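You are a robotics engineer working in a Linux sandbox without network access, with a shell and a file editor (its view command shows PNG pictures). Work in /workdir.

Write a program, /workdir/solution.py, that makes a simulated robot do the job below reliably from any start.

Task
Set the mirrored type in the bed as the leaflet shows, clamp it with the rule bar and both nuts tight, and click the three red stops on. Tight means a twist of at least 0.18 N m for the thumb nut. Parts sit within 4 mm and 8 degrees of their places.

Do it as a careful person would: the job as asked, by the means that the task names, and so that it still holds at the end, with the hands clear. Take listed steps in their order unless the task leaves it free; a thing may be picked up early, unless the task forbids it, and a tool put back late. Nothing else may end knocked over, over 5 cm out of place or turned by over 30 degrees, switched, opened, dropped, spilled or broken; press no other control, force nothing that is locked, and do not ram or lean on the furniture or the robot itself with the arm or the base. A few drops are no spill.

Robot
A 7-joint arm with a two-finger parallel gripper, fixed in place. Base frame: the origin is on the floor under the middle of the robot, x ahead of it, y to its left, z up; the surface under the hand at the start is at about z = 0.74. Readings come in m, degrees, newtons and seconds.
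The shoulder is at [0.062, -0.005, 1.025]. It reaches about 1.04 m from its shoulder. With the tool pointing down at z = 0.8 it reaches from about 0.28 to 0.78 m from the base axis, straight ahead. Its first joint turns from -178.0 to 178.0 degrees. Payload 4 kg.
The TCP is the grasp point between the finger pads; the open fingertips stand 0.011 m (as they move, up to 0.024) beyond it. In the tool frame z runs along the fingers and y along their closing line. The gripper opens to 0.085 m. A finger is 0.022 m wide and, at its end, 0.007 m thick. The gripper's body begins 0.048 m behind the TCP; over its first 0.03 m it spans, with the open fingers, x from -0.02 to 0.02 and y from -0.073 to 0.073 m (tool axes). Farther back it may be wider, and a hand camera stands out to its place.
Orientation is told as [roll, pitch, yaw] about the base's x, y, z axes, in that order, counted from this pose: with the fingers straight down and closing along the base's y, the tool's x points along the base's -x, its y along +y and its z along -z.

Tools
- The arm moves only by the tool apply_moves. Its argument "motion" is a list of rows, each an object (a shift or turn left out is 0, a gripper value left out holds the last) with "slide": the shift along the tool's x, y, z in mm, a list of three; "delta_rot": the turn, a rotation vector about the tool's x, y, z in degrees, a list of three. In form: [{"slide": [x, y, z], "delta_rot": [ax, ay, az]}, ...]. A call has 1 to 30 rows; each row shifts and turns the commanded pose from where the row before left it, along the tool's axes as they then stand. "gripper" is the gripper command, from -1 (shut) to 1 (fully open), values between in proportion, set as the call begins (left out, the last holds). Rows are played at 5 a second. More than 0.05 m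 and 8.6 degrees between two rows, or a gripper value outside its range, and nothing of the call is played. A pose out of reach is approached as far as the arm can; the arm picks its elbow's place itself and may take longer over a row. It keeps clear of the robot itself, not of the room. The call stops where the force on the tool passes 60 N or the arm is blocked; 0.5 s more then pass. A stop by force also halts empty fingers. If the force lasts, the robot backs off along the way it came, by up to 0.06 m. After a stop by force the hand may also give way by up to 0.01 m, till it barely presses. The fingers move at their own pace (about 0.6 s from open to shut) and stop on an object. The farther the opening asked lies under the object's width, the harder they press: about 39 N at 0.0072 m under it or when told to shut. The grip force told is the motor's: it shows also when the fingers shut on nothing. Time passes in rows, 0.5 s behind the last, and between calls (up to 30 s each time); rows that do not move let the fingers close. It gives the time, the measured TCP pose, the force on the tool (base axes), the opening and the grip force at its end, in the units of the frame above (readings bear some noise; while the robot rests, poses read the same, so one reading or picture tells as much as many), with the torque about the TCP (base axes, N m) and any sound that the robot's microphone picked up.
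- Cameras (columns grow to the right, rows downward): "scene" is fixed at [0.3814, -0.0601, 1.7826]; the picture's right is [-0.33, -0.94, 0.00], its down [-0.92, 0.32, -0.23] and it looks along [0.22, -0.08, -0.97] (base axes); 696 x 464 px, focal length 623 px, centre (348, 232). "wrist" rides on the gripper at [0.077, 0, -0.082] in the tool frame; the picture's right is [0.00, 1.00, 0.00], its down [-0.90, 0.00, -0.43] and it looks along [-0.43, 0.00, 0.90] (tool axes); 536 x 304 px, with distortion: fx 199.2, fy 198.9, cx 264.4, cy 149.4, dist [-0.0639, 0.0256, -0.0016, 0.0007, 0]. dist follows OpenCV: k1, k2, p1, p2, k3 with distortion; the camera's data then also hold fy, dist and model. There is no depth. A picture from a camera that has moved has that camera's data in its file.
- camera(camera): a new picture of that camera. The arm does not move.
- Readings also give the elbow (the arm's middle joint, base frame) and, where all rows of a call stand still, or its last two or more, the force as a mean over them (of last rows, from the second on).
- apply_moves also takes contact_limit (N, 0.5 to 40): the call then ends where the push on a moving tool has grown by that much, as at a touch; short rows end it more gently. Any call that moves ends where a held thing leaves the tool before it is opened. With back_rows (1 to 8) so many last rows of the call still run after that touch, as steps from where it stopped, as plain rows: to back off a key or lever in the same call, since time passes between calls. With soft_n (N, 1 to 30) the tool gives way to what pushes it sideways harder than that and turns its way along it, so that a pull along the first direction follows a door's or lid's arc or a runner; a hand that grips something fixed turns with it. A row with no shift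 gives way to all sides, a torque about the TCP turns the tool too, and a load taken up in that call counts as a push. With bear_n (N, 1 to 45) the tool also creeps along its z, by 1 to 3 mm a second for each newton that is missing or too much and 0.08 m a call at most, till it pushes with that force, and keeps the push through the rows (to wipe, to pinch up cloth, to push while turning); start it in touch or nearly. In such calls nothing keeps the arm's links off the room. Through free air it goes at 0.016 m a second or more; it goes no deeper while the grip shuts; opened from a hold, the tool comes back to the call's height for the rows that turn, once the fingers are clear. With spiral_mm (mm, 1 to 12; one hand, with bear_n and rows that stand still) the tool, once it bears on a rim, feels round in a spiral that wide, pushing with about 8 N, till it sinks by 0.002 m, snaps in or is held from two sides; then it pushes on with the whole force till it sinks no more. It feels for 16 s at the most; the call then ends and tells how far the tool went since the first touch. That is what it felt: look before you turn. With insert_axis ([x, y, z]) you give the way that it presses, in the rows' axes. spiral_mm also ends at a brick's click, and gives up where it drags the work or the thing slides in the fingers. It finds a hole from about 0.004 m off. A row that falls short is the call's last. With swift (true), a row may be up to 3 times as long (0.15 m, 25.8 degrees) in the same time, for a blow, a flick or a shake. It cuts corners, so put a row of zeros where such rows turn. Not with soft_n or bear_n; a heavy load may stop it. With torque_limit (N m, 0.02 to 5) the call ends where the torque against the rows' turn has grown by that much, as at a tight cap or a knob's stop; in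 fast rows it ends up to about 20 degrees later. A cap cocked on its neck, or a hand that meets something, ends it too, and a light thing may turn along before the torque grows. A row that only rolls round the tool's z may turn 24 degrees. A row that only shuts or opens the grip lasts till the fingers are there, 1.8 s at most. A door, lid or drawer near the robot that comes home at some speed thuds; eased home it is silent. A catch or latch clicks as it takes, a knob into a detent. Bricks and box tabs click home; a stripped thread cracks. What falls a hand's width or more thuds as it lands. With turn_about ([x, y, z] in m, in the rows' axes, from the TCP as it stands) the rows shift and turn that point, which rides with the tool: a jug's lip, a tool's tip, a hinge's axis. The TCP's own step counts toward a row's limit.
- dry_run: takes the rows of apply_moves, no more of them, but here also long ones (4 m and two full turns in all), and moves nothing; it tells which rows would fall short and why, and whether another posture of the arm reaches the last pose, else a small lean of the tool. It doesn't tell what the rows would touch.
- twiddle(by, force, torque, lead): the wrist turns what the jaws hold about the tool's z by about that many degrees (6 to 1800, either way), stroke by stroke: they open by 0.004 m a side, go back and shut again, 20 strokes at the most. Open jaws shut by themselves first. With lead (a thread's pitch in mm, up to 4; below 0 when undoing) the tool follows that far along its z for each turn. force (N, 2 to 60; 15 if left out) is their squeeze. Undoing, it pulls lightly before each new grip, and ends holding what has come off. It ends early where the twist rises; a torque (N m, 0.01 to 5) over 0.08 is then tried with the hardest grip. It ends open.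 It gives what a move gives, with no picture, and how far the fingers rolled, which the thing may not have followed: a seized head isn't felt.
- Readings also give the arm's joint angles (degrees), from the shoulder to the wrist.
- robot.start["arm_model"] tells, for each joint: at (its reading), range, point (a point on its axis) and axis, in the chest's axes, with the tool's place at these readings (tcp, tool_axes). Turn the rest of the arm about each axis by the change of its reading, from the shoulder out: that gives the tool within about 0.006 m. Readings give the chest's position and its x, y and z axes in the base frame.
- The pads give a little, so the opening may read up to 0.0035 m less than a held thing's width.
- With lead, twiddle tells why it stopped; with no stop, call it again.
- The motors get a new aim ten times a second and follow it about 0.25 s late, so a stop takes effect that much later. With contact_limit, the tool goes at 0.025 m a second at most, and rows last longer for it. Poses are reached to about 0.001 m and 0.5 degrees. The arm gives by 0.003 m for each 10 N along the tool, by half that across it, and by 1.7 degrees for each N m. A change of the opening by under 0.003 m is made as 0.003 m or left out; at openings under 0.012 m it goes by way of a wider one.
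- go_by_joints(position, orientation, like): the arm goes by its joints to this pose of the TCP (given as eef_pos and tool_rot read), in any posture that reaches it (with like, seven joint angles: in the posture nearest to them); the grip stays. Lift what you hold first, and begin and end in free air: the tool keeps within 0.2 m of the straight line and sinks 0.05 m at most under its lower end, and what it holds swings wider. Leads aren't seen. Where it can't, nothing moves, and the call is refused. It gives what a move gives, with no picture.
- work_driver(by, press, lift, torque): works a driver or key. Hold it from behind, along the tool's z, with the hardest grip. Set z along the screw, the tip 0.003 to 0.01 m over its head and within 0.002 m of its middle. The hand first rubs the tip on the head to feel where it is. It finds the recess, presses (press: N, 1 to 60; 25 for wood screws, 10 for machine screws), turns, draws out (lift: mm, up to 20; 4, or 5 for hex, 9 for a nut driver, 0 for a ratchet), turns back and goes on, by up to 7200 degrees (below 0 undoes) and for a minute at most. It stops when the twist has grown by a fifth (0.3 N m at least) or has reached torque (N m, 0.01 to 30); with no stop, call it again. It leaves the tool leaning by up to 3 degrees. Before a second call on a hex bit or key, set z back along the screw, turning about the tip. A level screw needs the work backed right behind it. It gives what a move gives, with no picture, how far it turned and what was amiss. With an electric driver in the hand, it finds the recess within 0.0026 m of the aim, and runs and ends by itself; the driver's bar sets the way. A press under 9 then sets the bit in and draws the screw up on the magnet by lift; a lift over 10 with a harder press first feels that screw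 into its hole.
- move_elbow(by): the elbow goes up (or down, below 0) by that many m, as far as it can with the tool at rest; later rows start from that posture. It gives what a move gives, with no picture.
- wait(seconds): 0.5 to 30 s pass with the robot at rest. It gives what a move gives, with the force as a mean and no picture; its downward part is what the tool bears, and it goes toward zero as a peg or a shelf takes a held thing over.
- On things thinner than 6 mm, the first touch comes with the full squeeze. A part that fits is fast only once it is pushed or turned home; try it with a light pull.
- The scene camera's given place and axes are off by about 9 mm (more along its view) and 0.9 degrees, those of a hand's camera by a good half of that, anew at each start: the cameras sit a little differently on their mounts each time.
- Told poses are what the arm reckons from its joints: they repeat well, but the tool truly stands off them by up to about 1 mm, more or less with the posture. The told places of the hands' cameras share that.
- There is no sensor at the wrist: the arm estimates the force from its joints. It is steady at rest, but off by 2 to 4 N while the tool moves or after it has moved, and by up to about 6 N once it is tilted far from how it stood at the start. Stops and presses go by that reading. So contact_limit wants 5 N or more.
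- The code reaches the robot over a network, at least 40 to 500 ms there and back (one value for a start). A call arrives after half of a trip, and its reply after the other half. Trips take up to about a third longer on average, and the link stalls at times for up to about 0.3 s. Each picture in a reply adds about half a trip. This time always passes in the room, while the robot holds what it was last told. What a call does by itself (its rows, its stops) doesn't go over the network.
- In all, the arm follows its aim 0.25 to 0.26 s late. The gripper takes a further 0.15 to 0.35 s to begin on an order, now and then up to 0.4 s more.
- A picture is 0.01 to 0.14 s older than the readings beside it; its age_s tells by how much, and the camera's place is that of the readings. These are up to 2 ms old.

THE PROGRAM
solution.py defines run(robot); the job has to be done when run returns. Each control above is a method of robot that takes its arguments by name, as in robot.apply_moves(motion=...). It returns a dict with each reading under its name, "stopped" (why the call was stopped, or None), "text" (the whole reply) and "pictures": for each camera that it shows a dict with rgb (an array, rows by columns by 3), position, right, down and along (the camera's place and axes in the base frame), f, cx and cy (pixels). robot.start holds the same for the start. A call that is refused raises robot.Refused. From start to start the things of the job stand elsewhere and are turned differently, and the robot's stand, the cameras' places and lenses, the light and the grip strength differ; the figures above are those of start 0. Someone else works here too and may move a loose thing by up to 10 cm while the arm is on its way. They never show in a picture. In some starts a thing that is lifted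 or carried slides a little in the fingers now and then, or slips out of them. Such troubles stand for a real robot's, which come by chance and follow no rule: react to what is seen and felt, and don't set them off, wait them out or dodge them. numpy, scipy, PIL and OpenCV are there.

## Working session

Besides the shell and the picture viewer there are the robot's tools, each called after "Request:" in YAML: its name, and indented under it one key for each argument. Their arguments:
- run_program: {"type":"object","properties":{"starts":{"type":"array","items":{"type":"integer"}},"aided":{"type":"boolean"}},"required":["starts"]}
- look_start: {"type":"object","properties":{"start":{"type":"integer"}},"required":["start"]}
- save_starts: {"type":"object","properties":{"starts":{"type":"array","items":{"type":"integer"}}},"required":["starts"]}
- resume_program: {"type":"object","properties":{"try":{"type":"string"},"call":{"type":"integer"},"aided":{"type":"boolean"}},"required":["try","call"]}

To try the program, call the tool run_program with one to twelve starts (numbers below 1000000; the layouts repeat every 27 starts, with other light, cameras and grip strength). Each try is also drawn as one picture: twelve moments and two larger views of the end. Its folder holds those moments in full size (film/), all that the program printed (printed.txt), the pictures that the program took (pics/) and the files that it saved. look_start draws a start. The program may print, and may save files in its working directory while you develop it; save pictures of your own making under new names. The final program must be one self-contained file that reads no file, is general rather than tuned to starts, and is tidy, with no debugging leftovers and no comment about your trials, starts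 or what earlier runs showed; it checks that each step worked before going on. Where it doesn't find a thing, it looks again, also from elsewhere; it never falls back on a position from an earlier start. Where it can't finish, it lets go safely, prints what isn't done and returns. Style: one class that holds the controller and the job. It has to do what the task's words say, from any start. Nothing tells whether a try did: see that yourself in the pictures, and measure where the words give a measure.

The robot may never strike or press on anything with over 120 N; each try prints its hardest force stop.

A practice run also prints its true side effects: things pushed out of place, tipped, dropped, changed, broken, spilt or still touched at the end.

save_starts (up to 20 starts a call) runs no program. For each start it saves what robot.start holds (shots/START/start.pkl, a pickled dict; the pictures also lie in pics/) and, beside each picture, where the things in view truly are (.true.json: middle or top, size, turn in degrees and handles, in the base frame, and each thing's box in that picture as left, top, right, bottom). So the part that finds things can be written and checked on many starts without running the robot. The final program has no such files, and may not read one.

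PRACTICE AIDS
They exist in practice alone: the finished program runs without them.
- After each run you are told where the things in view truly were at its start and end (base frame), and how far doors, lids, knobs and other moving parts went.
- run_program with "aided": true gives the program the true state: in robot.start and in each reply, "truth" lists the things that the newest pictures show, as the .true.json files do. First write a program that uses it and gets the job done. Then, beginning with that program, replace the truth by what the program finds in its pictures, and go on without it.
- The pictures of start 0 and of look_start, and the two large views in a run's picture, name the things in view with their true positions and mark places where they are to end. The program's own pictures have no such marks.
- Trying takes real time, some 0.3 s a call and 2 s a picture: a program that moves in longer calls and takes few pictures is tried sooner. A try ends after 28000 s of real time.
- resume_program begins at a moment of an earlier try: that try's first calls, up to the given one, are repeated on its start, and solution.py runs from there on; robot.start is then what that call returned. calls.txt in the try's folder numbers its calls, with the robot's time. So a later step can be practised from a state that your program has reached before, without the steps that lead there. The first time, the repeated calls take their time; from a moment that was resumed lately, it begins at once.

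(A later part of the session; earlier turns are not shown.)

View /workdir/dev/a.png

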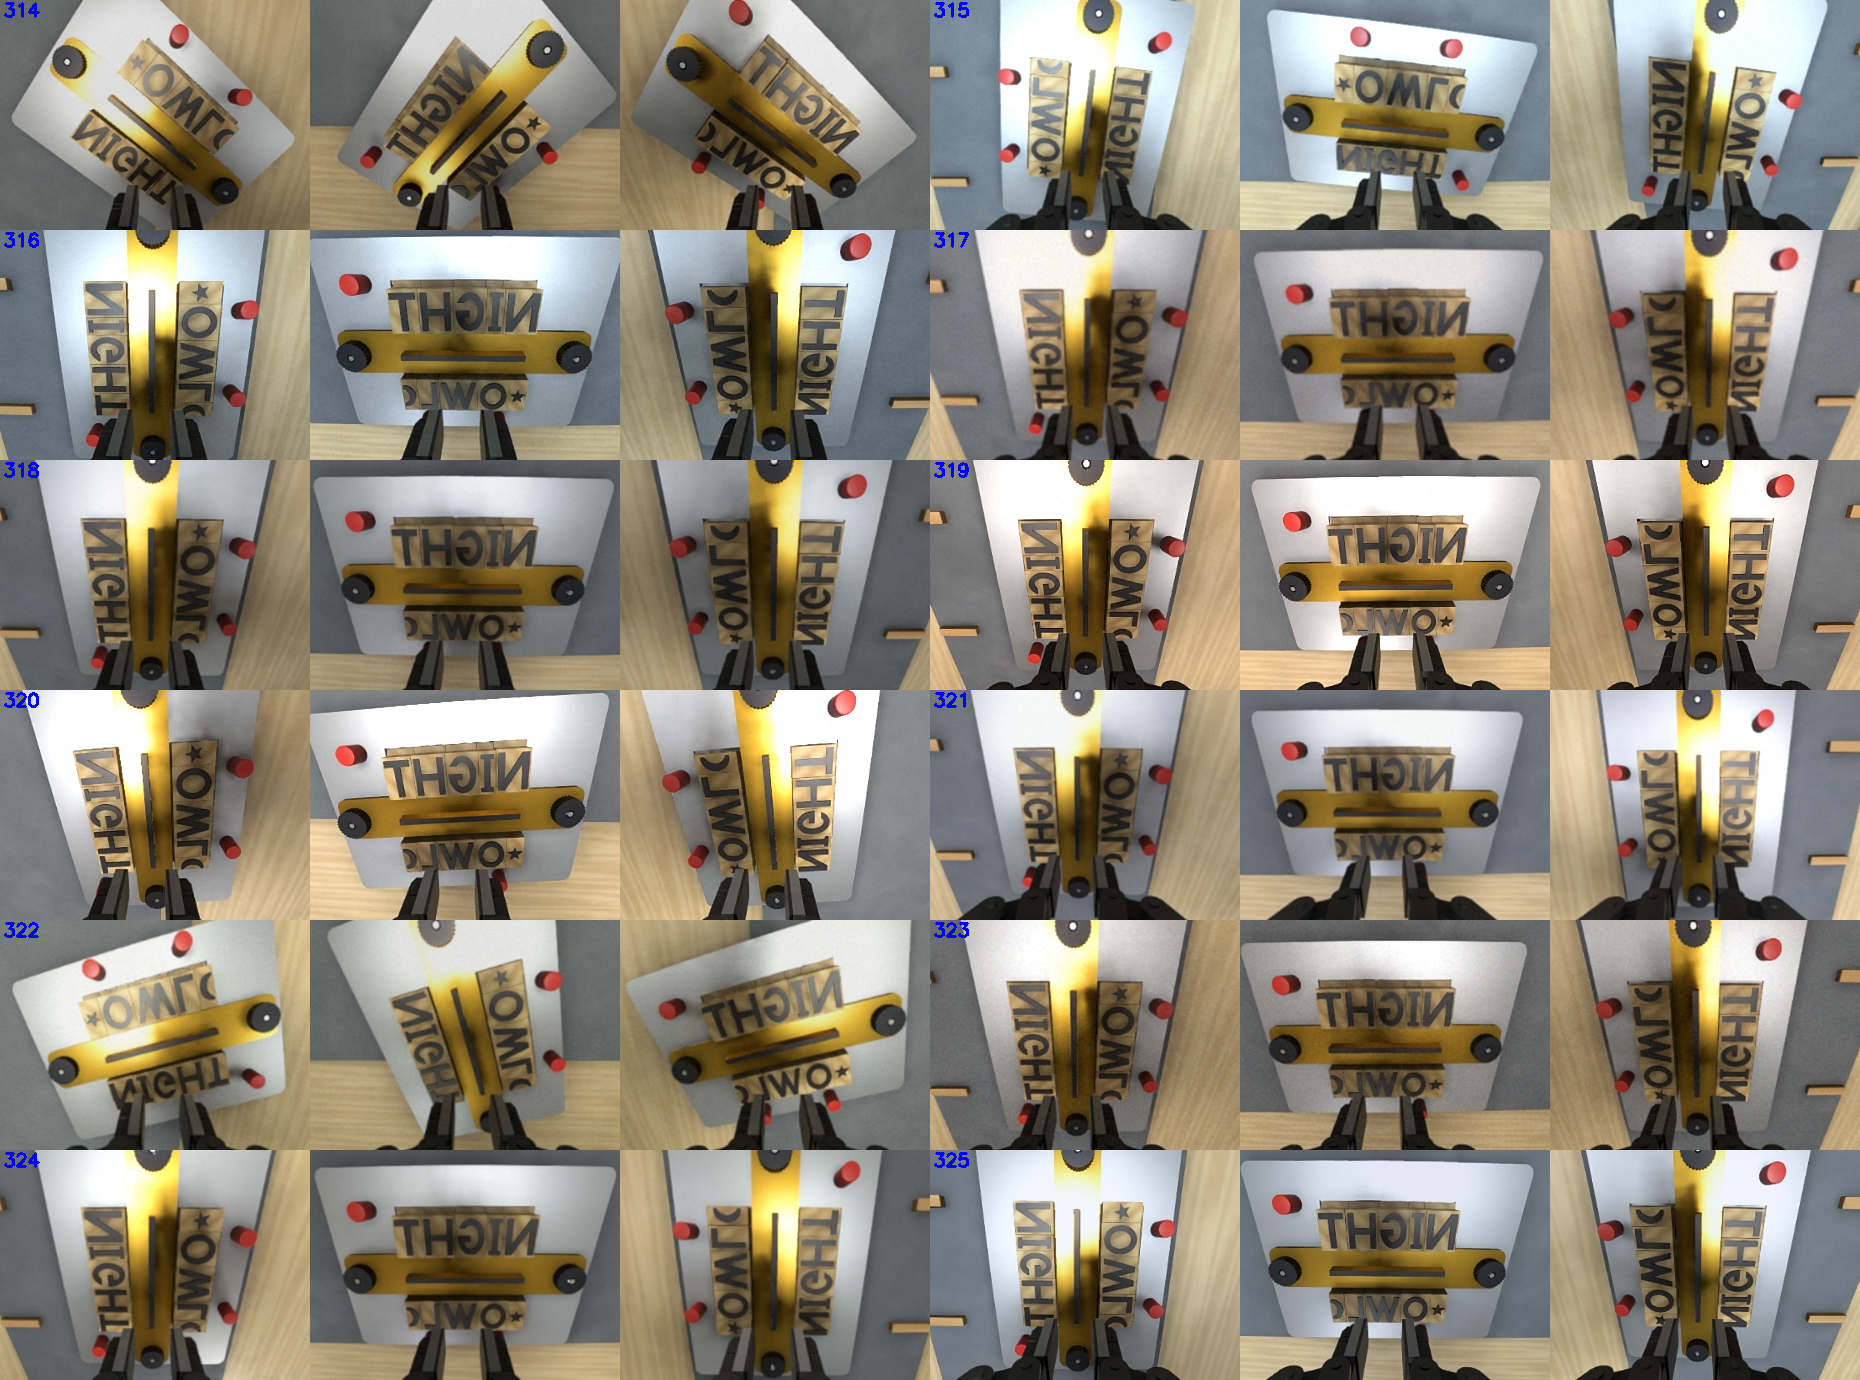

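```bash
cd /workdir; sed -n 420,830p solution.py
```

```text
        self.table = 740.0
        self.bed, self.board, self.leaflet = (Record(form=form, pose=None) for form in (BED, BOARD, LEAFLET))
        self.walls = Record(form=WALLS, pose=shift(590, 230, self.table))  # Taken as near, till the board is found.
        forms = [*BLOCKS.items(), ("rule bar", BAR), ("first nut", NUT), ("second nut", NUT),
                 ("first stop", STOP), ("second stop", STOP), ("third stop", STOP)]
        self.parts = [Record(name=name, form=form, pose=None, last_seen=None, way_known=False, seat=None, fast=False)
                      for name, form in forms]
        self.blocks, (self.bar,), self.nuts, self.stops = (
            [part for part in self.parts if part.form.kind == kind] for kind in ("block", "bar", "nut", "stop"))
        self.held = self.grip = self.held_width = None
        self.untouched = True
        self.bed_share = 0.45
        self.failed_poses = []
        self.note(robot.start)

    # ---------------------------------------------------------------------------------------- arm

    def note(self, reply):
        """Keeps a reply's readings; tells whether the call ran to its end."""
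        self.reply = reply
        self.tool = frame(Rotation.from_euler("xyz", reply["tool_rot"], degrees=True).as_matrix(),
                          1000 * np.array(reply["eef_pos"])) @ DOWN
        self.joints = np.array(reply["joint angles"])
        self.opening = 1000 * reply["grip_width"]
        self.force = np.array(reply["ft_force"])
        return not reply["stopped"]

    def postures(self, tools):
        """The easiest joint angles for each tool pose, and their strain: infinite if there are none."""
        upper, fore, hand = self.links
        swivel = np.radians([0, 15, -15, 30, -30, 45, -45, 60, -60])[:, None, None]
        line = tools[:, :3, 3] - hand * tools[:, :3, 2] - self.shoulder
        span = np.linalg.norm(line, axis=1, keepdims=True)
        line, spare, span = line / span, upper + fore - span[:, 0], np.minimum(span, upper + fore - 1)
        side = np.cross(line, Z) / np.hypot(line[:, :1], line[:, 1:2])
        ahead = (span ** 2 + upper ** 2 - fore ** 2) / (2 * span)
        elbow = ahead * line + np.sqrt(np.maximum(upper ** 2 - ahead ** 2, 0)) * (
            np.cos(swivel) * np.cross(side, line) + np.sin(swivel) * side)
        q1, q2 = bearing(elbow), lean(elbow / upper)
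        arm = (turn(Z, q1) @ turn(Y, q2))[..., :3, :3]
        forearm = ((span * line - elbow)[..., None, :] @ arm)[..., 0, :] / fore
        q3, q4 = -bearing(forearm), lean(forearm)
        arm = arm @ (turn(Z, -q3) @ turn(Y, q4))[..., :3, :3]
        wrist = np.swapaxes(arm, -1, -2) @ (tools @ turn(Z, 180))[:, :3, :3]
        q5, q6, q7 = -bearing(wrist[..., 2]), lean(wrist[..., 2]), -bearing(wrist[..., 2, :] * (-1, 1, 0))
        joints = wrapped(np.concatenate([np.stack([q1, q2, q3, q4, q5 + flip, q6 * way, q7 + flip], -1)
                                         for flip, way in ((0, 1), (180, -1))]))
        room = np.minimum(joints - self.limits[:, 0], self.limits[:, 1] - joints)[..., [0, 1, 2, 4, 5, 6]].min(-1)
        strain = ((np.tile(swivel[..., 0], (2, 1)) / 0.8) ** 2 + (joints[..., 4] / 130) ** 2 + np.exp(-room / 12)
                  + 2 * np.exp(-np.maximum(joints[..., 5], 0) / 12) + 2 * np.exp(-np.maximum(spare, 0) / 12))
        strain[(room < 5) | (spare < 8) | (joints[..., 3] > self.limits[3, 1] - 5)] = np.inf
        strain[self.elbow_room(joints) < 10] = np.inf
        best = strain.argmin(0), np.arange(len(tools))
        return joints[best], strain[best]

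    def tool_at(self, joints):
        pose = frame(place=self.shoulder)
        for k, (link, way) in enumerate(zip(self.links, (1, -1, -1))):
            pose = pose @ turn(Z, way * joints[..., 2 * k]) @ turn(Y, joints[..., 2 * k + 1]) @ shift(z=link)
        return pose @ turn(Z, 180 - joints[..., 6])

    def elbow_room(self, joints):
        """How much nearer the elbow may come to the wall at the right."""
        elbow = self.shoulder[1] + self.links[0] * np.sin(np.radians(joints[..., :2])).prod(-1)
        return elbow - 40 - carried(self.walls.pose, WALLS.boxes[0])[1, 1]

    def rows(self, poses, pace):
        """Rows that lead from the tool's pose through the given ones, at most so many mm each."""
        rows, here = [], self.tool
        for pose in poses:
            step = step_of(inverse(here) @ pose)
            count = int(max(np.linalg.norm(step[:3]) / pace, np.linalg.norm(step[3:]) / min(8, pace))) + 1
            for k in range(count):
                row = step_of(inverse(pose_of(step * k / count)) @ pose_of(step * (k + 1) / count))
                rows.append({"slide": row[:3].tolist(), "delta_rot": row[3:].tolist()})
            here = pose
        return rows

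    def play(self, rows, **options):
        return all(self.note(self.robot.apply_moves(motion=rows[k:k + 30], **options)) for k in range(0, len(rows), 30))

    def move(self, pose, pace=15, **options):
        return self.play(self.rows([pose], pace) + [{}], **options)

    def nudge(self, vector, pace=2, **options):
        """Shifts the commanded pose, which under load is not the measured one."""
        return self.move(frame(place=vector) @ self.tool, pace, **options)

    def trim(self, pose, near):
        """Takes up most of what the joints' friction has left of a move through free air."""
        for _ in range(2):
            miss = step_of(inverse(self.tool) @ pose)
            if max(np.linalg.norm(miss[:3]), np.linalg.norm(miss[3:])) > near:
                self.move(between(self.tool, pose, 0.7))

    def set_opening(self, opening):
        self.play([{}], gripper=float(np.clip(2 * opening / FULL_OPENING - 1, -1, 1)))

    # ---------------------------------------------------------------------------------- clearance

    def things(self, but=()):
        return [thing for thing in (self.bed, self.board, self.leaflet, self.walls, *self.parts)
                if thing.pose is not None and thing is not self.held and not any(thing is other for other in but)]

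    def clearance(self, poses, boxes, things):
        """The gaps that boxes, at each of the poses, leave to the table and to the given things."""
        gap = carried(poses, corners(boxes))[..., 2].reshape(len(poses), len(boxes), 8).min(2) - self.table
        moving, half = solids(poses, boxes)
        extent = (abs(moving[..., :3, :3]) * half[:, None]).sum(-1)
        for thing in things:
            points = carried(thing.pose, thing.form.corners)
            near = ((moving[..., :3, 3] + extent > points.min(0) - 25)
                    & (moving[..., :3, 3] - extent < points.max(0) + 25)).all(-1)
            if near.any():
                first = moving[near], np.broadcast_to(half, extent.shape)[near]
                gap[near] = np.minimum(gap[near], gaps(first, solids(thing.pose, thing.form.boxes)))
        return gap

    def raised(self, tool, spare=0.0):
        """The pose, or one straight above it, where the hand and its load pass over all that lies about."""
        points = corners(hand_boxes(self.opening))
        if self.held:
            points = np.vstack([points, carried(self.grip, self.held.form.corners)])
        return shift(z=max(self.table + 56 + spare - carried(tool, points)[:, 2].min(), 0)) @ tool

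    def passes(self, poses):
        """Whether a way keeps off the leaflet and the walls, or at least comes no nearer than it begins."""
        things = [thing for thing in (self.leaflet, self.walls) if thing.pose is not None]
        poses = np.array([between(a, b, share) for a, b in zip(poses, poses[1:]) for share in (0, 0.33, 0.67, 1)])
        gap = self.clearance(poses, hand_boxes(self.opening), things).min(1)
        if self.held:
            gap = np.minimum(gap, self.clearance(poses @ self.grip, self.held.form.boxes, things).min(1))
        return gap.min() > min(2, gap[0] - 2)

    def route(self, goal, posture):
        """Poses that lead over everything to the goal, turning the way that the wrist allows."""
        start, end = self.raised(self.tool), self.raised(goal)
        span = max(abs(posture - self.joints).max() / 20, np.linalg.norm(end[:3, 3] - start[:3, 3]) / 80)
        shares = np.linspace(0, 1, int(span) + 3)[1:-1, None]
        turns = self.tool_at(self.joints + shares * (posture - self.joints))
        if np.linalg.norm(step_of(inverse(start) @ end)[3:]) < 100 and abs(posture - self.joints)[6] < 150:
            turns = np.array([between(start, end, share) for share in shares[:, 0]])
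        for detour, way in itertools.product((0, 30, 60, 100, 150), ((-1, 0, 0.5), (0, 1, 0.3))):
            places = start[:3, 3] + shares * (end - start)[:3, 3]
            places += detour * np.minimum(5 * shares * (1 - shares), 1) * way
            poses = [start, *map(self.raised, frame(turns[:, :3, :3], places)), end, goal]
            if self.passes(poses):
                return poses
        return None

    def elbow_passes(self, poses, far):
        """Whether the elbow keeps off the wall as the arm follows a way with the least motion of its joints."""
        joints, bent = self.joints, abs(self.joints[5])
        for (start, end), share in itertools.product(zip([self.tool, *poses], poses), np.linspace(0.2, 1, 5)):
            here, *tools = self.tool_at(joints + 0.1 * np.eye(8, 7, -1))
            *steps, step = (step_of(inverse(here) @ tool) for tool in (*tools, between(start, end, share)))
            joints = joints + 0.1 * np.linalg.pinv(np.transpose(steps)) @ step
            # Where the wrist comes straight on a far way, the elbow may swing right out to either side.
            straight = far and joints[5] * np.sign(self.joints[5]) < min(8, bent - 5)
            if self.elbow_room(np.array([-90, 90]) if straight else joints) < min(self.elbow_room(self.joints) - 5, 0):
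                return False
        return True

    def reaches(self, poses):
        steps = [step_of(inverse(a) @ b) for a, b in zip([self.tool, *poses], poses)]
        try:
            reply = self.robot.dry_run(motion=[{"slide": s[:3].tolist(), "delta_rot": s[3:].tolist()} for s in steps])
        except self.robot.Refused:
            return False
        return "would fall short" not in reply

    def go_by_joints(self, goal):
        """Changes the arm's posture, well above the work, on the way to a pose over the goal."""
        for spare, back in ((60, 0), (100, 40), (150, 100), (220, 160)):
            start, end = (self.raised(shift(-back * (pose[0, 3] > 550), back * (pose[1, 3] < 0)) @ pose, spare)
                          for pose in (self.tool, goal))
            (posture,), (strain,) = self.postures(end[None])
            joints = np.linspace(self.joints, posture, 12)
            swing, room = self.tool_at(joints), self.elbow_room(joints)
            swing = frame(place=np.linspace(start - swing[0], 0, 12)[:, :3, 3]) @ swing
            if strain < np.inf and room.min() > min(room[0] - 5, 0) and self.passes(swing) and all(
                    self.raised(pose, 20)[2, 3] == pose[2, 3] for pose in swing):
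                self.play(self.rows([self.raised(self.tool), start], 25))
                angles = Rotation.from_matrix((end @ DOWN)[:3, :3]).as_euler("xyz", degrees=True)
                try:
                    return self.note(self.robot.go_by_joints(position=(end[:3, 3] / 1000).tolist(),
                                                             orientation=angles.tolist(), like=posture.tolist()))
                except self.robot.Refused:
                    continue
        return False

    def travel(self, goal, then=()):
        """Goes through free air to the goal, in a posture from which the further poses are in reach."""
        (posture,), (strain,) = self.postures(goal[None])
        if strain == np.inf:
            return False
        for by_joints in (False, True):
            if by_joints and not self.go_by_joints(goal):
                return False
            poses = self.route(goal, posture)
            if poses and self.elbow_passes(poses, not by_joints) and self.reaches([*poses, *then]):
                eased = between(goal, poses[-3], min(8 / (np.linalg.norm((goal - poses[-3])[:3, 3]) + 1e-6), 0.3))
                poses = [*poses[:-2], eased, goal] if np.allclose(poses[-2], goal) else poses
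                if not self.play(self.rows(poses, 22 if self.held else 40) + [{}]):
                    return False
                if abs(self.joints[2]) > 25 and abs(posture[2]) < 5:
                    self.note(self.robot.move_elbow(by=0.3))
                self.trim(goal, 2)
                return np.linalg.norm((goal - self.tool)[:3, 3]) < 4
        return False

    # ------------------------------------------------------------------------------------- seeing

    def picture(self):
        data = self.robot.camera(camera="wrist")["pictures"]["wrist"]
        axes = Rotation.from_matrix(np.transpose([data["right"], data["down"], data["along"]])).as_matrix()
        return Record(rgb=data["rgb"].astype(np.float32), tool=frame(axes @ MOUNT[:3, :3].T, self.tool[:3, 3]),
                      opening=self.opening, focal=np.array([data["f"], data.get("fy", data["f"])]),
                      centre=np.array([data["cx"], data["cy"]]), dist=data.get("dist", np.zeros(5)))

    def look_at(self, point, distance, heading, slant=20):
        """Takes a picture of a point, as nearly as the arm can from that distance, heading and slant."""
        turns, slants, scales = grid(np.arange(-180, 180, 15), np.arange(0, 61, 10), (1, 1.25, 1.6, 2.1))
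        aim = turn(Z, heading + turns) @ turn(Y, 180 - slants) @ turn(Z, 90) @ shift(z=-distance * scales)
        tools = frame(place=point) @ aim @ turn(X, -8) @ inverse(MOUNT)
        cost = abs(turns) / 30 + abs(slants - slant) / 15 + 4 * (scales - 1) + self.postures(tools)[1]
        order = [k for k in np.argsort(cost)[:150] if cost[k] < np.inf]
        if order:
            clear = self.clearance(tools[order], hand_boxes(self.opening), self.things()).min(1) > 15
            for tool in [tool for tool in tools[order][clear] if self.raised(tool, -8)[2, 3] == tool[2, 3]][:3]:
                if self.travel(tool):
                    return [self.picture()]
        return []

    def look_round(self, point, distance, slant):
        return [view for heading in (90, 180, 270) for view in self.look_at(point, distance, heading, slant)]

    def in_sight(self, view, points, margin=3):
        """Where points of the base frame show in a view, and whether they are in it and clear of the hand."""
        at = pixels(view, carried(inverse(view.tool @ self.mount), points))
        fingers = hand_boxes(view.opening)[:8] + np.array([-1, 1])[:, None] * (1, 0, 1)
        seen = inside(view, at, margin)
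        seen[seen] = ~hidden(carried(inverse(view.tool), points[seen]), self.mount[:3, 3], fingers)
        return at, seen

    def match(self, form, pose, view, reach, screens=()):
        """Pairs a shape's edges that show in a view with the steps in colour next to them."""
        camera = view.tool @ self.mount
        edges = form.edges[showing(form, (inverse(pose) @ camera)[:3, 3])]
        points = carried(pose, edges[:, AT])
        at, seen = self.in_sight(view, points)
        for thing in screens:
            back = inverse(thing.pose)
            seen &= ~hidden(carried(back, points), (back @ camera)[:3, 3], thing.form.boxes)
        edges, at = edges[seen], at[seen]
        along = pixels(view, carried(inverse(camera) @ pose, edges[:, AT] + 0.1 * edges[:, ALONG])) - at
        normal = along[:, ::-1] * (-1, 1) / (np.linalg.norm(along, axis=1, keepdims=True) + 1e-9)
        offset, contrast = nearest_edges(view, at, normal, edges[:, SIGN], reach) if len(at) else np.zeros((2, 0))
        return Record(view=view, edges=edges, normal=normal, found=at + offset[:, None] * normal, offset=offset,
                      weight=contrast ** 2 / (contrast ** 2 + 0.03 ** 2))

    def adjust(self, pose, matches, prior, give, scale, with_mount=False):
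        """Moves a pose, and on request the camera's mount, so that matched edges fall on their steps."""
        stiffness = np.diag(1 / np.square([*give, 5, 5, 5, 0.6, 0.6, 0.6]))
        for _ in range(4):
            normal = stiffness.copy()
            pull = stiffness @ np.r_[step_of(inverse(prior) @ pose), step_of(inverse(MOUNT) @ self.mount)]
            for m in matches:
                seen_as = inverse(m.view.tool @ self.mount) @ pose
                points = carried(seen_as, m.edges[:, AT])
                miss = ((pixels(m.view, points) - m.found) * m.normal).sum(1)
                slope = np.c_[m.normal, -(m.normal * points[:, :2]).sum(1) / points[:, 2]]
                slope *= m.view.focal[0] / points[:, 2:]
                own = slope @ seen_as[:3, :3]
                rates = np.c_[own, np.radians(np.cross(m.edges[:, AT], own)),
                              -slope * with_mount, -np.radians(np.cross(points, slope)) * with_mount]
                weight = m.weight / (1 + (miss / scale) ** 2)
                normal += rates.T @ (rates * weight[:, None])
                pull += rates.T @ (weight * miss)
            step = -np.linalg.solve(normal, pull)
            pose = pose @ pose_of(step[:6])
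            if with_mount:
                self.mount = self.mount @ pose_of(step[6:])
        return pose

    def judge(self, form, pose, views, screens=()):
        """The shares of a shape's plain edges and of its marks that the views bear out."""
        matches = [self.match(form, pose, view, 2, screens) for view in views]
        hits = np.concatenate([[], *(m.weight * np.exp(-0.5 * (m.offset / 0.8) ** 2) for m in matches)])
        marks = np.concatenate([[], *(m.edges[:, MARK] for m in matches)]) > 0
        return Record(form=form, pose=pose, count=len(hits), share=hits.sum() / (len(hits) + 10),
                      mark_share=hits[marks].sum() / (marks.sum() + 5),
                      proof=(hits - 0.25).sum() / np.sqrt(len(hits) + 10))

    def fit(self, form, pose, views, give=(5, 5, 5, 15, 15, 15), reaches=(4, 3, 2, 1.5), screens=()):
        """Refines a pose; give tells how far it may be off along and about the shape's own axes."""
        prior = pose
        for reach in reaches:
            matches = [self.match(form, pose, view, reach, screens) for view in views]
            pose = self.adjust(pose, matches, prior, give, reach / 3)
        return self.judge(form, pose, views, screens)

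    def best_fit(self, form, guesses, views, *options):
        return max((self.fit(form, guess, views, *options) for guess in guesses), key=lambda fit: fit.proof)

    def from_above(self, view, middle, half, size):
        """A view laid onto the level plane through a point; rows run along x and columns along y."""
        x, y = np.meshgrid(*[middle[k] + size * np.arange(-half[k], half[k] + 1) for k in (0, 1)], indexing="ij")
        points = np.dstack([x, y, np.full(x.shape, middle[2])])
        at = pixels(view, carried(inverse(view.tool @ self.mount), points))
        coarse = self.in_sight(view, points[::4, ::4].reshape(-1, 3))[1].reshape(x[::4, ::4].shape)
        known = cv2.erode(coarse.astype(np.uint8), np.ones((3, 3), np.uint8))
        return sampled(view.rgb, at), cv2.resize(known, x.shape[::-1], interpolation=cv2.INTER_NEAREST)

    def search(self, guesses, views, middle, span, size):
        """Slides each guess, a shape with poses, over a level window; gives each pose's best score and place."""
        steps = np.ceil(np.array(span) / size).astype(int)
        border = int(max(np.linalg.norm(carried(poses, form.corners) - middle, axis=-1).max()
                         for form, poses in guesses) * 1.4 / size) + 2
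        totals = [np.zeros((len(poses), *(2 * steps + 1)), np.float32) for _, poses in guesses]
        counts = [np.zeros(len(poses)) for _, poses in guesses]
        for view in views:
            maps = edge_maps(*self.from_above(view, middle, 2 * (steps + border), size / 2))
            windows = sliding_window_view(maps, 2 * steps + 1, axis=(1, 2))
            eye = (view.tool @ self.mount)[:3, 3]
            for (form, poses), total, count in zip(guesses, totals, counts):
                shows = showing(form, carried(inverse(poses), eye[None])[:, 0])
                rays = [carried(poses, form.edges[:, AT] + k * form.edges[:, ALONG]) - eye for k in (0, 0.1)]
                at, ahead = [(eye - middle + ray * (middle[2] - eye[2]) / ray[..., 2:])[..., :2] for ray in rays]
                layer = np.round((bearing(ahead - at) - np.where(form.edges[:, SIGN] < 0, -90, 90)) / 22.5) % 16
                layer = (layer + 16 * abs(form.edges[:, SIGN])).astype(int)
                cell = np.clip(np.round(at / size).astype(int) + border, 0, 2 * border)
                for k, shown in enumerate(shows):
                    total[k] += windows[layer[k, shown], cell[k, shown, 0], cell[k, shown, 1]].sum(0)
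                count += shows.sum(1)
        results = []
        for (form, poses), total, count in zip(guesses, totals, counts):
            flat = total.reshape(len(poses), -1)
            offset = (np.transpose(np.unravel_index(flat.argmax(1), total.shape[1:])) - steps) * size
            results.append((flat.max(1) / np.sqrt(count + 20), shift(*offset.T) @ poses))
        return results

    # ------------------------------------------------------------------------------------ finding

    def overview(self):
        """Finds the bed and its board from high up, and then measures the bed from close by."""
        level = self.table + BOARD_THICKNESS
        top = level + BED_THICKNESS
        for heading, height in ((90, 400), (270, 400), (180, 450)):
            views = [view for y in (-80, 160) for view in self.look_at((600, y, self.table), height, heading)]
            if (views and self.locate(self.board, turn(Z, np.arange(-12, 13, 1.5)), views, (610, 50, level), (120, 280))
                    and self.locate(self.bed, turn(Z, np.arange(0, 180, 3)), views, (550, 50, top), (180, 280))):
                self.walls.pose = shift(*self.board.pose[:3, 3])
                if self.calibrate():
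                    return views
        raise RuntimeError("the bed was not found")

    def locate(self, thing, turns, views, middle, span, form=None):
        """Finds a big thing that stands on the level, within a window round the middle."""
        form = form or thing.form
        (scores, poses), = self.search([(form, frame(place=middle) @ turns)], views, np.array(middle, float), span, 4)
        fit = self.best_fit(form, poses[np.argsort(-scores)[:6]], views, (8, 8, 3, 0.5, 0.5, 3), (6, 4, 3, 2))
        thing.pose = fit.pose
        return fit.share > 0.3

    def calibrate(self):
        """Fits the camera's mount and the bed's pose together, to views from all round; tells whether they fit."""
        views = [view for heading, distance, slant in ((90, 200, 15), (140, 230, 35), (180, 190, 10), (220, 230, 35),
                                                       (270, 200, 15), (320, 260, 20), (40, 260, 20))
                 for view in self.look_at(self.bed.pose[:3, 3], distance, heading, slant)]
        fits = []
        for flip in (0, 180):
            self.mount = MOUNT
            pose = prior = self.bed.pose @ turn(Z, flip)
            for reach in (14, 10, 7, 5, 3, 2, 1.5):
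                matches = [self.match(BED_RIM if reach > 6 else BED, pose, view, reach) for view in views]
                pose = self.adjust(pose, matches, prior, (10, 10, 5, 0.3, 0.3, 5), reach / 3, True)
            fits.append((self.judge(BED, pose, views), self.mount))
        fit, self.mount = max(fits, key=lambda pair: pair[0].mark_share)
        if fit.share < 0.35:
            self.mount = MOUNT
            return False
        self.bed.pose = fit.pose
        self.table = fit.pose[2, 3] - BED_THICKNESS - BOARD_THICKNESS
        return True

    def sweep(self, reach, distance):
        """Pictures of the whole work area, from two sides."""
        x, y = self.board.pose[:2, 3]
        views = [view for heading, way in ((90, 1), (270, -1)) for offset in np.arange(-reach, reach + 1, 110)
                 for view in self.look_at((x + 20 * way, y + way * offset, self.table), distance, heading)]
        if not views:
            raise RuntimeError("the arm could not get over the work")
        return views

    def find_surroundings(self, views):
        """Measures the board and the leaflet, which the hand has to keep off; gives how well the leaflet fits."""
        level = shift(*self.board.pose[:2, 3], self.table + BOARD_THICKNESS) @ turn(Z, bearing(self.board.pose[:3, 0]))
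        guesses = shift(*grid((-9, 0, 9), (-12, 0, 12))) @ level
        give = (8, 8, 0.01, 0.01, 0.01, 2)
        self.board.pose = self.best_fit(BOARD, guesses, views, give, (9, 6, 4, 2), [self.bed]).pose
        self.locate(self.leaflet, turn(Z, np.arange(-21, 22, 3)) @ turn(Y, -LEAFLET_LEAN), views,
                    self.board.pose[:3, 3] + (250, 0, -3), (90, 260), LEAFLET_FOOT)
        fit = self.fit(LEAFLET, self.leaflet.pose, views, (5, 5, 5, 2, 3, 2), (9, 6, 4, 2))
        self.leaflet.pose = fit.pose
        return fit.share

    def level_at(self, points):
        """The height of the table, the board, the bed or the forme under each point."""
        levels = np.full(points.shape[:-1], self.table)
        floors = [(self.board, 0), (self.bed, 0), (self.bar, BAR_THICKNESS), *((block, 23) for block in self.blocks)]
```

```bash
cd /workdir; sed -n 830,1250p solution.py
```

```text
        floors = [(self.board, 0), (self.bed, 0), (self.bar, BAR_THICKNESS), *((block, 23) for block in self.blocks)]
        for thing, top in floors:
            if thing is self.board or thing is self.bed or thing.seat is not None:
                levels = np.where(over(thing, points), thing.pose[2, 3] + top, levels)
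        return levels

    def mosaic(self, views, middle, half):
        """Maps a level window: gives its points, its colours, and how much edges of all directions crowd there."""
        steps = (np.array(half) / 1.5).astype(int)
        points = middle + 1.5 * np.dstack(np.meshgrid(*[np.arange(-n, n + 1) for n in (*steps, 0)], indexing="ij"))
        colour = crowd = total = 0
        for view in views:
            patch, known = self.from_above(view, middle, steps, 1.5)
            shade = np.log(cv2.GaussianBlur(patch, (0, 0), 0.7) + 40)
            rows, columns = (cv2.Sobel(shade, cv2.CV_32F, *order) / 8 for order in ((0, 1), (1, 0)))
            a, b, c = (rows * rows).mean(2), (rows * columns).mean(2), (columns * columns).mean(2)
            sharp = known * (a + c) / ((a + c) ** 2 + 0.03 ** 4)
            a, b, c, seen = (cv2.GaussianBlur(np.float32(layer), (0, 0), 4.7)
                             for layer in (a * sharp, b * sharp, c * sharp, known))
            ray = points - (view.tool @ self.mount)[:3, 3]
            weight = known * seen ** 4 * (ray[..., 2] ** 2 / (ray ** 2).sum(-1)) ** 2
            crowd += weight * ((a + c) / 2 - np.hypot((a - c) / 2, b))
            colour, total = colour + weight[..., None] * patch, total + weight
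        total = total + 0.05
        free = carried(inverse(self.leaflet.pose), points)
        free = (free[..., 2] > 12) | (abs(free[..., 1]) > 230)
        return points, free[..., None] * colour / total[..., None], free * crowd / total

    def best_views(self, views, point, count=4):
        """The views that show a point largest, spread over several sides."""
        round_it = point + 22 * np.array([X, Y, -X, -Y])
        rays = np.array([(view.tool @ self.mount)[:3, 3] - point for view in views])
        distance = np.linalg.norm(rays, axis=1)
        worth = np.array([self.in_sight(view, round_it)[1].mean() ** 3 for view in views]) / distance ** 2
        sides, chosen = rays / distance[:, None], []
        while len(chosen) < count and worth.max() > 1e-6:
            chosen.append(worth.argmax())
            worth = worth * np.clip(np.linalg.norm(sides - sides[chosen[-1]], axis=1), 0, 0.7)
        return [views[k] for k in chosen]

    def ways_to_lie(self, form, point):
        """The poses in which a part may rest over a point: flat on each level there, or tilted over a step."""
        ring = np.c_[circle(24, 24), np.zeros(24)]
        levels = self.level_at(point + ring)
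        yaws = turn(Z, np.arange(0, 180 if len(form.spins) > 1 else 360, 7.5))
        turns = np.concatenate([rest[None] if len(form.spins) > 2 and rest[2, 2] > 0.9 else
                                (yaws if rest[2, 2] > 0.9 else turn(Z, np.arange(0, 360, 10))) @ rest
                                for rest in form.rests[:3 if self.untouched else None]])
        poses = [laid(form, turns, *point[:2], self.table + rise) for rise in np.unique(np.round(levels - self.table))]
        uphill = (levels - levels.mean()) @ ring
        if np.ptp(levels) > 1 and uphill.any():
            axis = np.cross(uphill / np.linalg.norm(uphill), Z)
            poses += [laid(form, turn(axis, tilt) @ turns, *point[:2], levels.min() + (form.kind == "nut") * 0.1 * tilt)
                      for tilt in (14, 26, 38, 52)[:3 + (form.kind == "nut")]]
        return np.concatenate(poses)

    def identify(self, forms, point, views):
        """Fits each of the shapes to whatever lies near a point; gives the fits, the best first."""
        middle = np.r_[point[:2], self.level_at(point[None])[0] + 13]
        views = self.best_views(views, middle)
        if not views:
            return []
        results = self.search([(form, self.ways_to_lie(form, middle)) for form in forms], views, middle, (16, 16), 2)
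        fits = []
        for form, (scores, poses) in zip(forms, results):
            tried, best = [], max(rival.max() for other, (rival, _) in zip(forms, results) if other.kind == form.kind)
            for k in np.argsort(-scores)[:30]:
                if len(tried) < (4 if scores[k] > 0.85 * best else 1) and scores[k] > 0.55 * best and all(
                        np.linalg.norm(step_of(inverse(pose) @ poses[k])) > 25 for pose in tried):
                    tried.append(poses[k])
            fits += [self.fit(form, pose, views) for pose in tried]
        fits += [self.fit(fit.form, fit.pose, views, reaches=(6, 5, 4, 3, 2, 1.5))
                 for fit in sorted(fits, key=lambda fit: -fit.proof)[:5]]
        return sorted(fits, key=lambda fit: -fit.proof)

    def find_bar(self, views, points, colour):
        """Looks for the bar where a strip of its size is yellowest."""
        yellow = np.float32(np.log((colour[::2, ::2, 1] + 15) / (colour[::2, ::2, 2] + 15)))
        yellow = np.clip(yellow - np.percentile(yellow, 80), 0, 0.5)
        across, along = np.mgrid[-36:37, -36:37] * 3
        strips = [np.float32((abs(across * np.cos(a) + along * np.sin(a)) < 105)
                             & (abs(along * np.cos(a) - across * np.sin(a)) < 17))
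                  for a in np.radians(np.arange(0, 180, 4))]
        scores = np.array([cv2.filter2D(yellow, -1, strip / strip.sum(), borderType=cv2.BORDER_CONSTANT)
                           for strip in strips])
        step, row, column = np.unravel_index(scores.argmax(), scores.shape)
        point = points[2 * row, 2 * column]
        slopes, rises = ((-3, 0, 3), (0, 9, 17)) if self.untouched else ((-12, -6, 0, 6, 12), (0, 9, 21, 30, 40))
        yaws, rolls, pitches = grid(4 * step + np.arange(-6, 7, 1.5), np.arange(-40, 41, 10), slopes)
        turns = turn(Z, yaws) @ turn(Y, pitches) @ turn(X, rolls)
        poses = np.concatenate([laid(BAR, turns, *point[:2], self.table + rise) for rise in rises])
        ends = [point + way * turn(Z, 4 * step)[:3, 0] for way in (-70, 70)]
        views = [view for end in ends for view in self.best_views(views, end, 3)]
        (scores, poses), = self.search([(BAR, poses)], views, point, (20, 20), 2.5)
        options = (8, 5, 5, 15, 4, 4), (5, 4, 3, 2, 1.5)
        fit = self.best_fit(BAR, poses[np.argsort(-scores)[:6]], views, *options)
        return self.best_fit(BAR, fit.pose @ BAR_SLIDES, views, *options)

    def hue_fits(self, fit, views):
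        """Whether the colour where a fit puts a part may be that part's; a dark nut may mirror the wood a little."""
        spots = carried(fit.pose, 0.4 * fit.form.middle + 0.6 * fit.form.corners)
        colours = [sampled(view.rgb, at[None])[0][seen] for view in views for at, seen in [self.in_sight(view, spots)]]
        red, green, blue = np.log(np.concatenate(colours).mean(0) + 100)
        if red - green > 0.28:
            return fit.form is STOP
        return red - blue < 0.16 if fit.form is NUT else fit.form.kind == "block" and red - blue > 0.1

    def recognise(self, forms, point, views):
        """The believable fits of the shapes at a point, the best first."""
        views = self.best_views(views, point)
        return [fit for fit in self.identify(forms, point, views) if fit.share > 0.45 and self.hue_fits(fit, views)]

    def loose(self):
        return [part for part in self.parts if part.seat is None and part is not self.held]

    def lose(self, part):
        if part.pose is not None:
            part.last_seen = middle_of(part.form, part.pose)
        part.pose = part.seat = None
        part.way_known = part.fast = False

    def take_stock(self, views, middle, half):
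        """Checks the loose parts that the views show, then looks for the missing ones in a window."""
        for part in [part for part in self.loose() if part.pose is not None]:
            fit = self.fit(part.form, part.pose, self.best_views(views, middle_of(part.form, part.pose)) or views[:1],
                           screens=self.things(but=[part]))
            if fit.count > 0.8 * len(part.form.edges):
                part.pose = fit.pose
                if fit.share < 0.5:
                    self.lose(part)
        points, colour, crowd = self.mosaic(views, np.r_[middle[:2], self.table + 16], half)

        def covered(things):
            return np.any([(abs(carried(inverse(thing.pose), points) - thing.form.middle)
                            < np.ptp(thing.form.corners, axis=0) / 2 + 12).all(-1) for thing in things], axis=0)

        if self.bar.pose is None:
            fit = self.find_bar(views, points, colour)
            self.bar.pose = fit.pose if fit.share > 0.5 else None
        crowd[covered(part for part in self.loose() if part.pose is not None)] = 0
        crowd[covered(self.seated())] *= 0.5
        crowd[self.level_at(points) > self.board.pose[2, 3]] *= 0.3 if self.untouched else 0.7
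        crowd = cv2.GaussianBlur(crowd, (0, 0), 3)
        small = [part for part in self.loose() if part is not self.bar]
        forms = list({id(part.form): part.form for part in small}.values())
        for _ in range(40):
            if crowd.max() < 0.05 or all(part.pose is not None for part in small):
                break
            point = points[np.unravel_index(crowd.argmax(), crowd.shape)]
            crowd[np.linalg.norm(points - point, axis=-1) < 14] = 0
            fits = self.recognise(forms, point, views)
            if fits and not self.is_plain(fits) and (fits[0].share > 0.55 or self.lies_free(fits[0])):
                fits = self.recognise(forms, middle_of(fits[0].form, fits[0].pose), self.inspect(fits[0]) or views)
            missing = [part for part in small if part.pose is None]
            if fits and fits[0].form.kind == "block" and self.is_plain(fits):
                missing = [part for part in small if part.form is fits[0].form]
            fits = [fit for fit in fits if fit.share > 0.55 and fit.proof > 0.8 * fits[0].proof
                    and any(part.form is fit.form for part in missing) and self.lies_free(fit)]
            if fits:
                next(part for part in missing if part.form is fits[0].form).pose = fits[0].pose
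                crowd[covered(fits[:1])] = 0

    def seek(self, part):
        """Looks for a missing part: first round where it was, then everywhere."""
        if part.pose is None and part.last_seen is not None:
            spot = np.r_[part.last_seen[:2], self.table]
            views = self.look_round(spot, 270, 15)
            if views:
                self.take_stock(views, spot, (250, 250) if part is self.bar else (150, 150))
        for reach, distance in SWEEPS:
            if part.pose is None:
                self.take_stock(self.sweep(reach, distance), self.board.pose[:3, 3] + (25, 0, 0), (330, reach + 80))
        if part.pose is None:
            raise RuntimeError(f"the {part.name} was not found")

    @staticmethod
    def is_plain(fits):
        """Whether the best fit is good and, for a block, well ahead of any other block or way round."""
        if fits[0].form.kind != "block":
            return fits[0].share > 0.55
        rivals = [fit.proof for fit in fits if fit.form is not fits[0].form or min(
            np.linalg.norm(step_of(inverse(fits[0].pose @ spin) @ fit.pose)[3:]) for spin in fit.form.spins) > 45]
        return fits[0].share > 0.6 and fits[0].mark_share > 0.55 and max(rivals, default=0) < 0.9 * fits[0].proof

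    def lies_free(self, fit):
        """Whether a fit has a place of its own, on or just over what lies there."""
        others = self.things(but=[self.board, self.leaflet])
        low = carried(fit.pose, fit.form.corners)[:, 2].min() - self.level_at(middle_of(fit.form, fit.pose)[None])[0]
        return self.clearance(fit.pose[None], fit.form.boxes, others).min() > -5 and low < 15

    def inspect(self, thing):
        """Close pictures of a thing, from two sides of its z axis if that points sideways."""
        middle, axis = middle_of(thing.form, thing.pose), thing.pose[:3, 2]
        aims = [(bearing(-axis) + side, 45) for side in (-25, 25)] if lean(axis) > 50 else [(120, 20), (240, 20)]
        return [view for heading, slant in [*aims, (aims[0][0] + 100, 15)]
                for view in self.look_at(middle, 140, heading, slant)]

    def bore_darkness(self, pose, views):
        """How much darker than its rim the middle of a stop's foot, and of its top, looks; None if unseen."""
        ends = []
        for z, way in ((0, -1), (STOP_HEIGHT, 1)):
            spots = carried(pose, np.c_[np.vstack([circle(1.2, 8), circle(5, 16)]), np.full(24, z)])
            shades = []
            for view in views:
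                ray = (view.tool @ self.mount)[:3, 3] - spots.mean(0)
                at, seen = self.in_sight(view, spots)
                if seen.all() and way * pose[:3, 2] @ ray > 0.4 * np.linalg.norm(ray):
                    red = sampled(view.rgb, at[None])[0, :, 0] + 10
                    shades.append(1 - red[:8].mean() / np.median(red[8:]))
            ends.append(np.mean(shades) if shades else None)
        return ends

    def find_bore(self, stop):
        """Turns a stop's pose so that its foot is the end with the bore."""
        middle, axis = middle_of(STOP, stop.pose), stop.pose[:3, 2]
        views = []
        for aside in (0, 35):
            aims = [(180, 10)] if abs(axis[2]) > 0.7 else [(bearing(axis) + aside + end, 50) for end in (0, 180)]
            views += [view for heading, slant in aims for view in self.look_at(middle, 130, heading, slant)]
            fit = self.fit(STOP, stop.pose, views) if views else None
            if not fit or fit.share < 0.5:
                return self.lose(stop)
            foot, top = (0.2 if end is None else end for end in self.bore_darkness(fit.pose, views))
            if abs(foot - top) > 0.1:
                break
        stop.pose = fit.pose if foot > top else fit.pose @ shift(z=STOP_HEIGHT) @ turn(X, 180)
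        stop.way_known = True

    # ----------------------------------------------------------------------------------- handling

    def ease(self, tools, width, spare, things):
        """What each tool pose costs when jaws that are open by so much spare close on a width there."""
        flat = tools.reshape(-1, 4, 4)
        cost = np.where(flat[:, 2, 2] < -0.33, (flat[:, 2, 2] + 1) ** 2, np.inf)
        failures = sum((abs(flat - failed) < (0.4, 0.4, 0.4, 40)).all((1, 2)) for failed in self.failed_poses)
        cost += np.where(failures < 3, 3 * failures, np.inf)
        for back, weight in ((0, 1), (22, 1), (HOVER, 0)):
            live = np.flatnonzero(cost < np.inf)
            if len(live):
                boxes = np.vstack([hand_boxes(width + spare), hand_boxes(width if back == 0 else width + spare)[:2]])
                gap = self.clearance(flat[live] @ shift(z=-back), boxes, things)
                pads, rest = np.delete(gap, np.s_[4:13], 1).min(1), gap[:, 4:13].min(1)
                tight = np.exp(1 - np.maximum(pads, 1)) + np.exp((3 - np.maximum(rest, 3)) / 4)
                cost[live] += np.where((pads > 1) & (rest > 3), weight * tight, np.inf)
        for back in (0, HOVER):
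            live = np.flatnonzero(cost < np.inf)
            if len(live):
                cost[live] += 0.5 * self.postures(flat[live] @ shift(z=-back))[1]
        return cost.reshape(tools.shape[:-2])

    def holds(self, part, straight):
        """The best ways to take a part where it lies, for each pair of its faces and each opening of the jaws."""
        form, middle, things = part.form, middle_of(part.form, part.pose), self.things(but=[part])
        if len(form.spins) > 2:
            part.pose = part.pose @ turn(Z, bearing(part.pose[2, :3]))
        inward = np.cross(middle * (1, 1, 0), Z) / np.hypot(*middle[:2])
        # The jaws square up a part that they meet a little askew.
        askew = np.array([0] if straight or form is STOP else [0, 6, 12])
        starts = (frame(place=middle) @ turn(inward, askew) @ frame(place=-middle))[:, None] @ part.pose @ form.spins
        starts, askew = starts.reshape(-1, 4, 4), np.repeat(askew, len(form.spins))[:, None]
        holds = []
        for ways, spare in itertools.product(grasps(form, straight), (14, 8)):
            tools = starts[:, None] @ ways.poses
            costs = self.ease(tools, ways.width, spare, things) + ways.costs + (askew + 14 - spare) / 4
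            unsure = (costs < np.inf) & (askew > 0)
            if unsure.any():
                meets = self.clearance(tools[unsure], hand_boxes(ways.width + spare), [part]).min(1) < 0.5
                costs[unsure] += np.where(meets, np.inf, 0)
            good = [k for k in np.argsort(costs.min(0)) if costs[:, k].min() < np.inf]
            if good:
                holds.append(Record(width=ways.width, opening=ways.width + spare, poses=ways.poses[good],
                                    tools=tools[costs.argmin(0)[good], good], costs=costs.min(0)[good]))
        return holds

    def plan(self, part, holds, seats):
        """The best of the holds by which a part can also be put in one of the seats, if there is one."""
        best = None
        for hold in holds:
            if not best or hold.costs[0] < best.cost:
                costs = self.ease(seats[:, None] @ hold.poses, hold.width, 8, self.things(but=[part])) + hold.costs
                seat, way = np.unravel_index(costs.argmin(), costs.shape)
                if costs.min() < (best.cost if best else np.inf):
                    best = Record(cost=costs.min(), seat=seats[seat], width=hold.width, opening=hold.opening,
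                                  grip=inverse(hold.poses[way]), tool=hold.tools[way])
        return best

    def free_spots(self, part, rests, count):
        """For the level places in easy reach that have the most room: the poses in which a part fits there."""
        x, y = grid(self.board.pose[0, 3] + np.arange(-195, 100, 15), self.board.pose[1, 3] + np.arange(-390, 391, 15))
        spots = np.c_[x, y, np.zeros(len(x))]
        reach = min(np.ptp(part.form.corners, axis=0).max() / 2 + 10, 50)
        rings = np.c_[np.vstack([circle(reach, 16), circle(reach / 2, 8)]), np.zeros(24)]
        levels = self.level_at(spots[:, None] + rings)
        spots[:, 2] = levels.max(1)
        room = np.full(len(spots), 110.0)
        for thing in self.things(but=[part, self.board]):
            for low, high in thing.form.boxes:
                local = carried(inverse(thing.pose), spots)
                room = np.minimum(room, np.linalg.norm(local - np.clip(local, low, high), axis=1))
        worth = (room - 0.3 * np.maximum(abs(np.hypot(x, y) - 560) - 60, 0) - 15 * (spots[:, 2] == self.table)
                 - 0.08 * np.linalg.norm(spots - part.pose[:3, 3], axis=1))
        worth[(np.ptp(levels, axis=1) > 1) | (room < reach + 5) | (np.hypot(x, y) > 735)] = -np.inf
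        turns = np.array([turn(Z, yaw) @ rest for rest in rests for yaw in range(0, 360, 20)])
        while count and len(turns) and worth.max() > -np.inf:
            spot = spots[worth.argmax()]
            seats = laid(part.form, turns, *spot)
            fits = self.clearance(shift(z=9) @ seats, part.form.boxes, self.things(but=[part])).min(1) > 8
            worth[np.linalg.norm(spots - spot, axis=1) < (70 if fits.any() else 20)] = -np.inf
            if fits.any():
                count -= 1
                yield seats[fits]

    def plan_upright(self, part, holds):
        """A way to stand a part where it can then be taken from straight above, whichever way round is needed."""
        faces = part.form.pinches[0]
        tools = faces.pose @ DOWN @ turn(Z, (0, 180)) @ shift(z=2 - fingertip(faces.width))
        for seats in self.free_spots(part, part.form.rests[:1], 3):
            takes = (self.ease(seats[:, None] @ tools, faces.width, 20, self.things(but=[part])) < np.inf).sum(1)
            handy = seats[takes * len(part.form.spins) >= 2]
            plan = self.plan(part, holds, handy) if len(handy) else None
            if plan:
                return plan
        return None

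    def plan_regrasp(self, part):
        """A way to put a part down upright in easy reach, or else so that it can be set upright from there."""
        holds, pose = self.holds(part, False), part.pose
        plan, detours = self.plan_upright(part, holds), []
        if plan:
            return plan
        on_its_side, otherwise = (self.free_spots(part, part.form.rests[some], 3) for some in np.s_[1:3, 3:])
        for seats in itertools.chain(on_its_side, otherwise):
            plans = filter(None, (self.plan(part, holds, some) for some in np.array_split(seats, min(len(seats), 8))))
            for plan in sorted(plans, key=lambda plan: plan.cost)[:3]:
                part.pose = plan.seat
                onward = self.plan_upright(part, self.holds(part, False))
                part.pose = pose
                if onward:
                    return plan
                detours.append(plan)
        return detours[0] if detours else None

    def last_look(self, part):
        """Looks at a part from just over it; gives how far it lies off, or None if it is not as thought."""
        view, others = self.picture(), self.things(but=[part])
        guesses = [(part.form, part.pose)]
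        if part.form.kind == "block" and lean(part.pose[:3, 2]) < 45:
            guesses += [(block.form, part.pose @ turn(Z, spin)) for block in self.blocks if block.seat is None
                        for spin in (0, 180)[block is part:3 - len(block.form.spins)]]
        if part is self.bar:
            guesses += [(BAR, part.pose @ slide) for slide in BAR_SLIDES if abs(slide[0, 3]) > 10]
        fit, *rivals = [self.fit(*guess, [view], (1.5, 1.5, 1.5, 3, 3, 3), screens=others) for guess in guesses]
        offset = (middle_of(part.form, fit.pose) - middle_of(part.form, part.pose)) * (1, 1, 0)
        confirmed = part.last_seen is not None and np.linalg.norm(middle_of(part.form, part.pose) - part.last_seen) < 3
        least, lead = (0.3, 1.2) if confirmed else (0.5, 0.3)
        if fit.share < least or any(rival.proof > fit.proof + lead for rival in rivals) or np.linalg.norm(offset) > 4:
            return self.lose(part)
        if part.form is STOP and (self.bore_darkness(fit.pose, [view])[1] or 0) > 0.3:
            part.way_known = False
            return None
        if np.linalg.norm(step_of(inverse(part.pose) @ fit.pose)[3:]) > 4:
            part.pose = fit.pose
            return None
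        return offset

    def pick(self, part, plan):
        """Takes a part as planned; tells whether it is in the hand."""
        self.set_opening(plan.opening)
        if not self.travel(plan.tool @ shift(z=-HOVER), [plan.tool]):
            self.failed_poses.append(plan.tool)
            return False
        offset = self.last_look(part)
        if offset is None:
            return False
        tool = frame(place=offset) @ plan.tool
        self.move(tool @ shift(z=-24))
        self.move(tool, 5, contact_limit=9)
        self.untouched = False
        miss = step_of(inverse(tool) @ self.tool)
        if np.linalg.norm(miss[:3]) < 2.5:
            self.set_opening(0)
            if abs(self.opening + 1 - plan.width) < 3:
                slid = (inverse(self.tool) @ tool)[:3, 3] * (1, 0, 1)
                self.held, self.held_width, self.grip = part, plan.width, frame(place=slid) @ plan.grip
                if self.nudge(12 * Z, 6):
                    self.nudge(25 * Z, 15)
                return self.still_held()
            self.set_opening(plan.opening)
        self.failed_poses.append(plan.tool)
        self.move(self.tool @ shift(z=-HOVER))
        self.lose(part)
        return False

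    def still_held(self):
        if self.held and abs(self.opening + 1 - self.held_width) > 3.5:
            self.held.pose = self.tool @ self.grip
            self.lose(self.held)
            self.held = None
        return self.held is not None

    def see_held(self, view, give):
        """Measures how the part sits in the jaws, where it may have slid; tells whether it was seen."""
        form, pose = self.held.form, view.tool @ self.grip

        def credit(fit):
            """A single view can't tell a slide along its rays, so one has to be paid for with proof."""
            slide = (middle_of(form, fit.pose) - middle_of(form, pose)) @ view.tool[:3, :3]
            turned = np.linalg.norm(step_of(inverse(pose) @ fit.pose)[3:])
            return fit.proof - abs(slide) @ (0.3, 0.3, 0.15) - 0.06 * turned

        depths, pitches = grid((0, 4, 8), (0, -12, 12))
        guesses = view.tool @ shift(z=depths) @ turn(Y, pitches) @ self.grip
        fit = max((self.fit(form, guess, [view], give) for guess in guesses), key=credit)
        if fit.share > 0.32:
            self.grip = inverse(view.tool) @ fit.pose
        return fit.share > 0.32

    def let_go(self):
        """Opens the jaws a little and draws the hand back."""
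        part, self.held = self.held, None
        part.pose = self.tool @ self.grip
```

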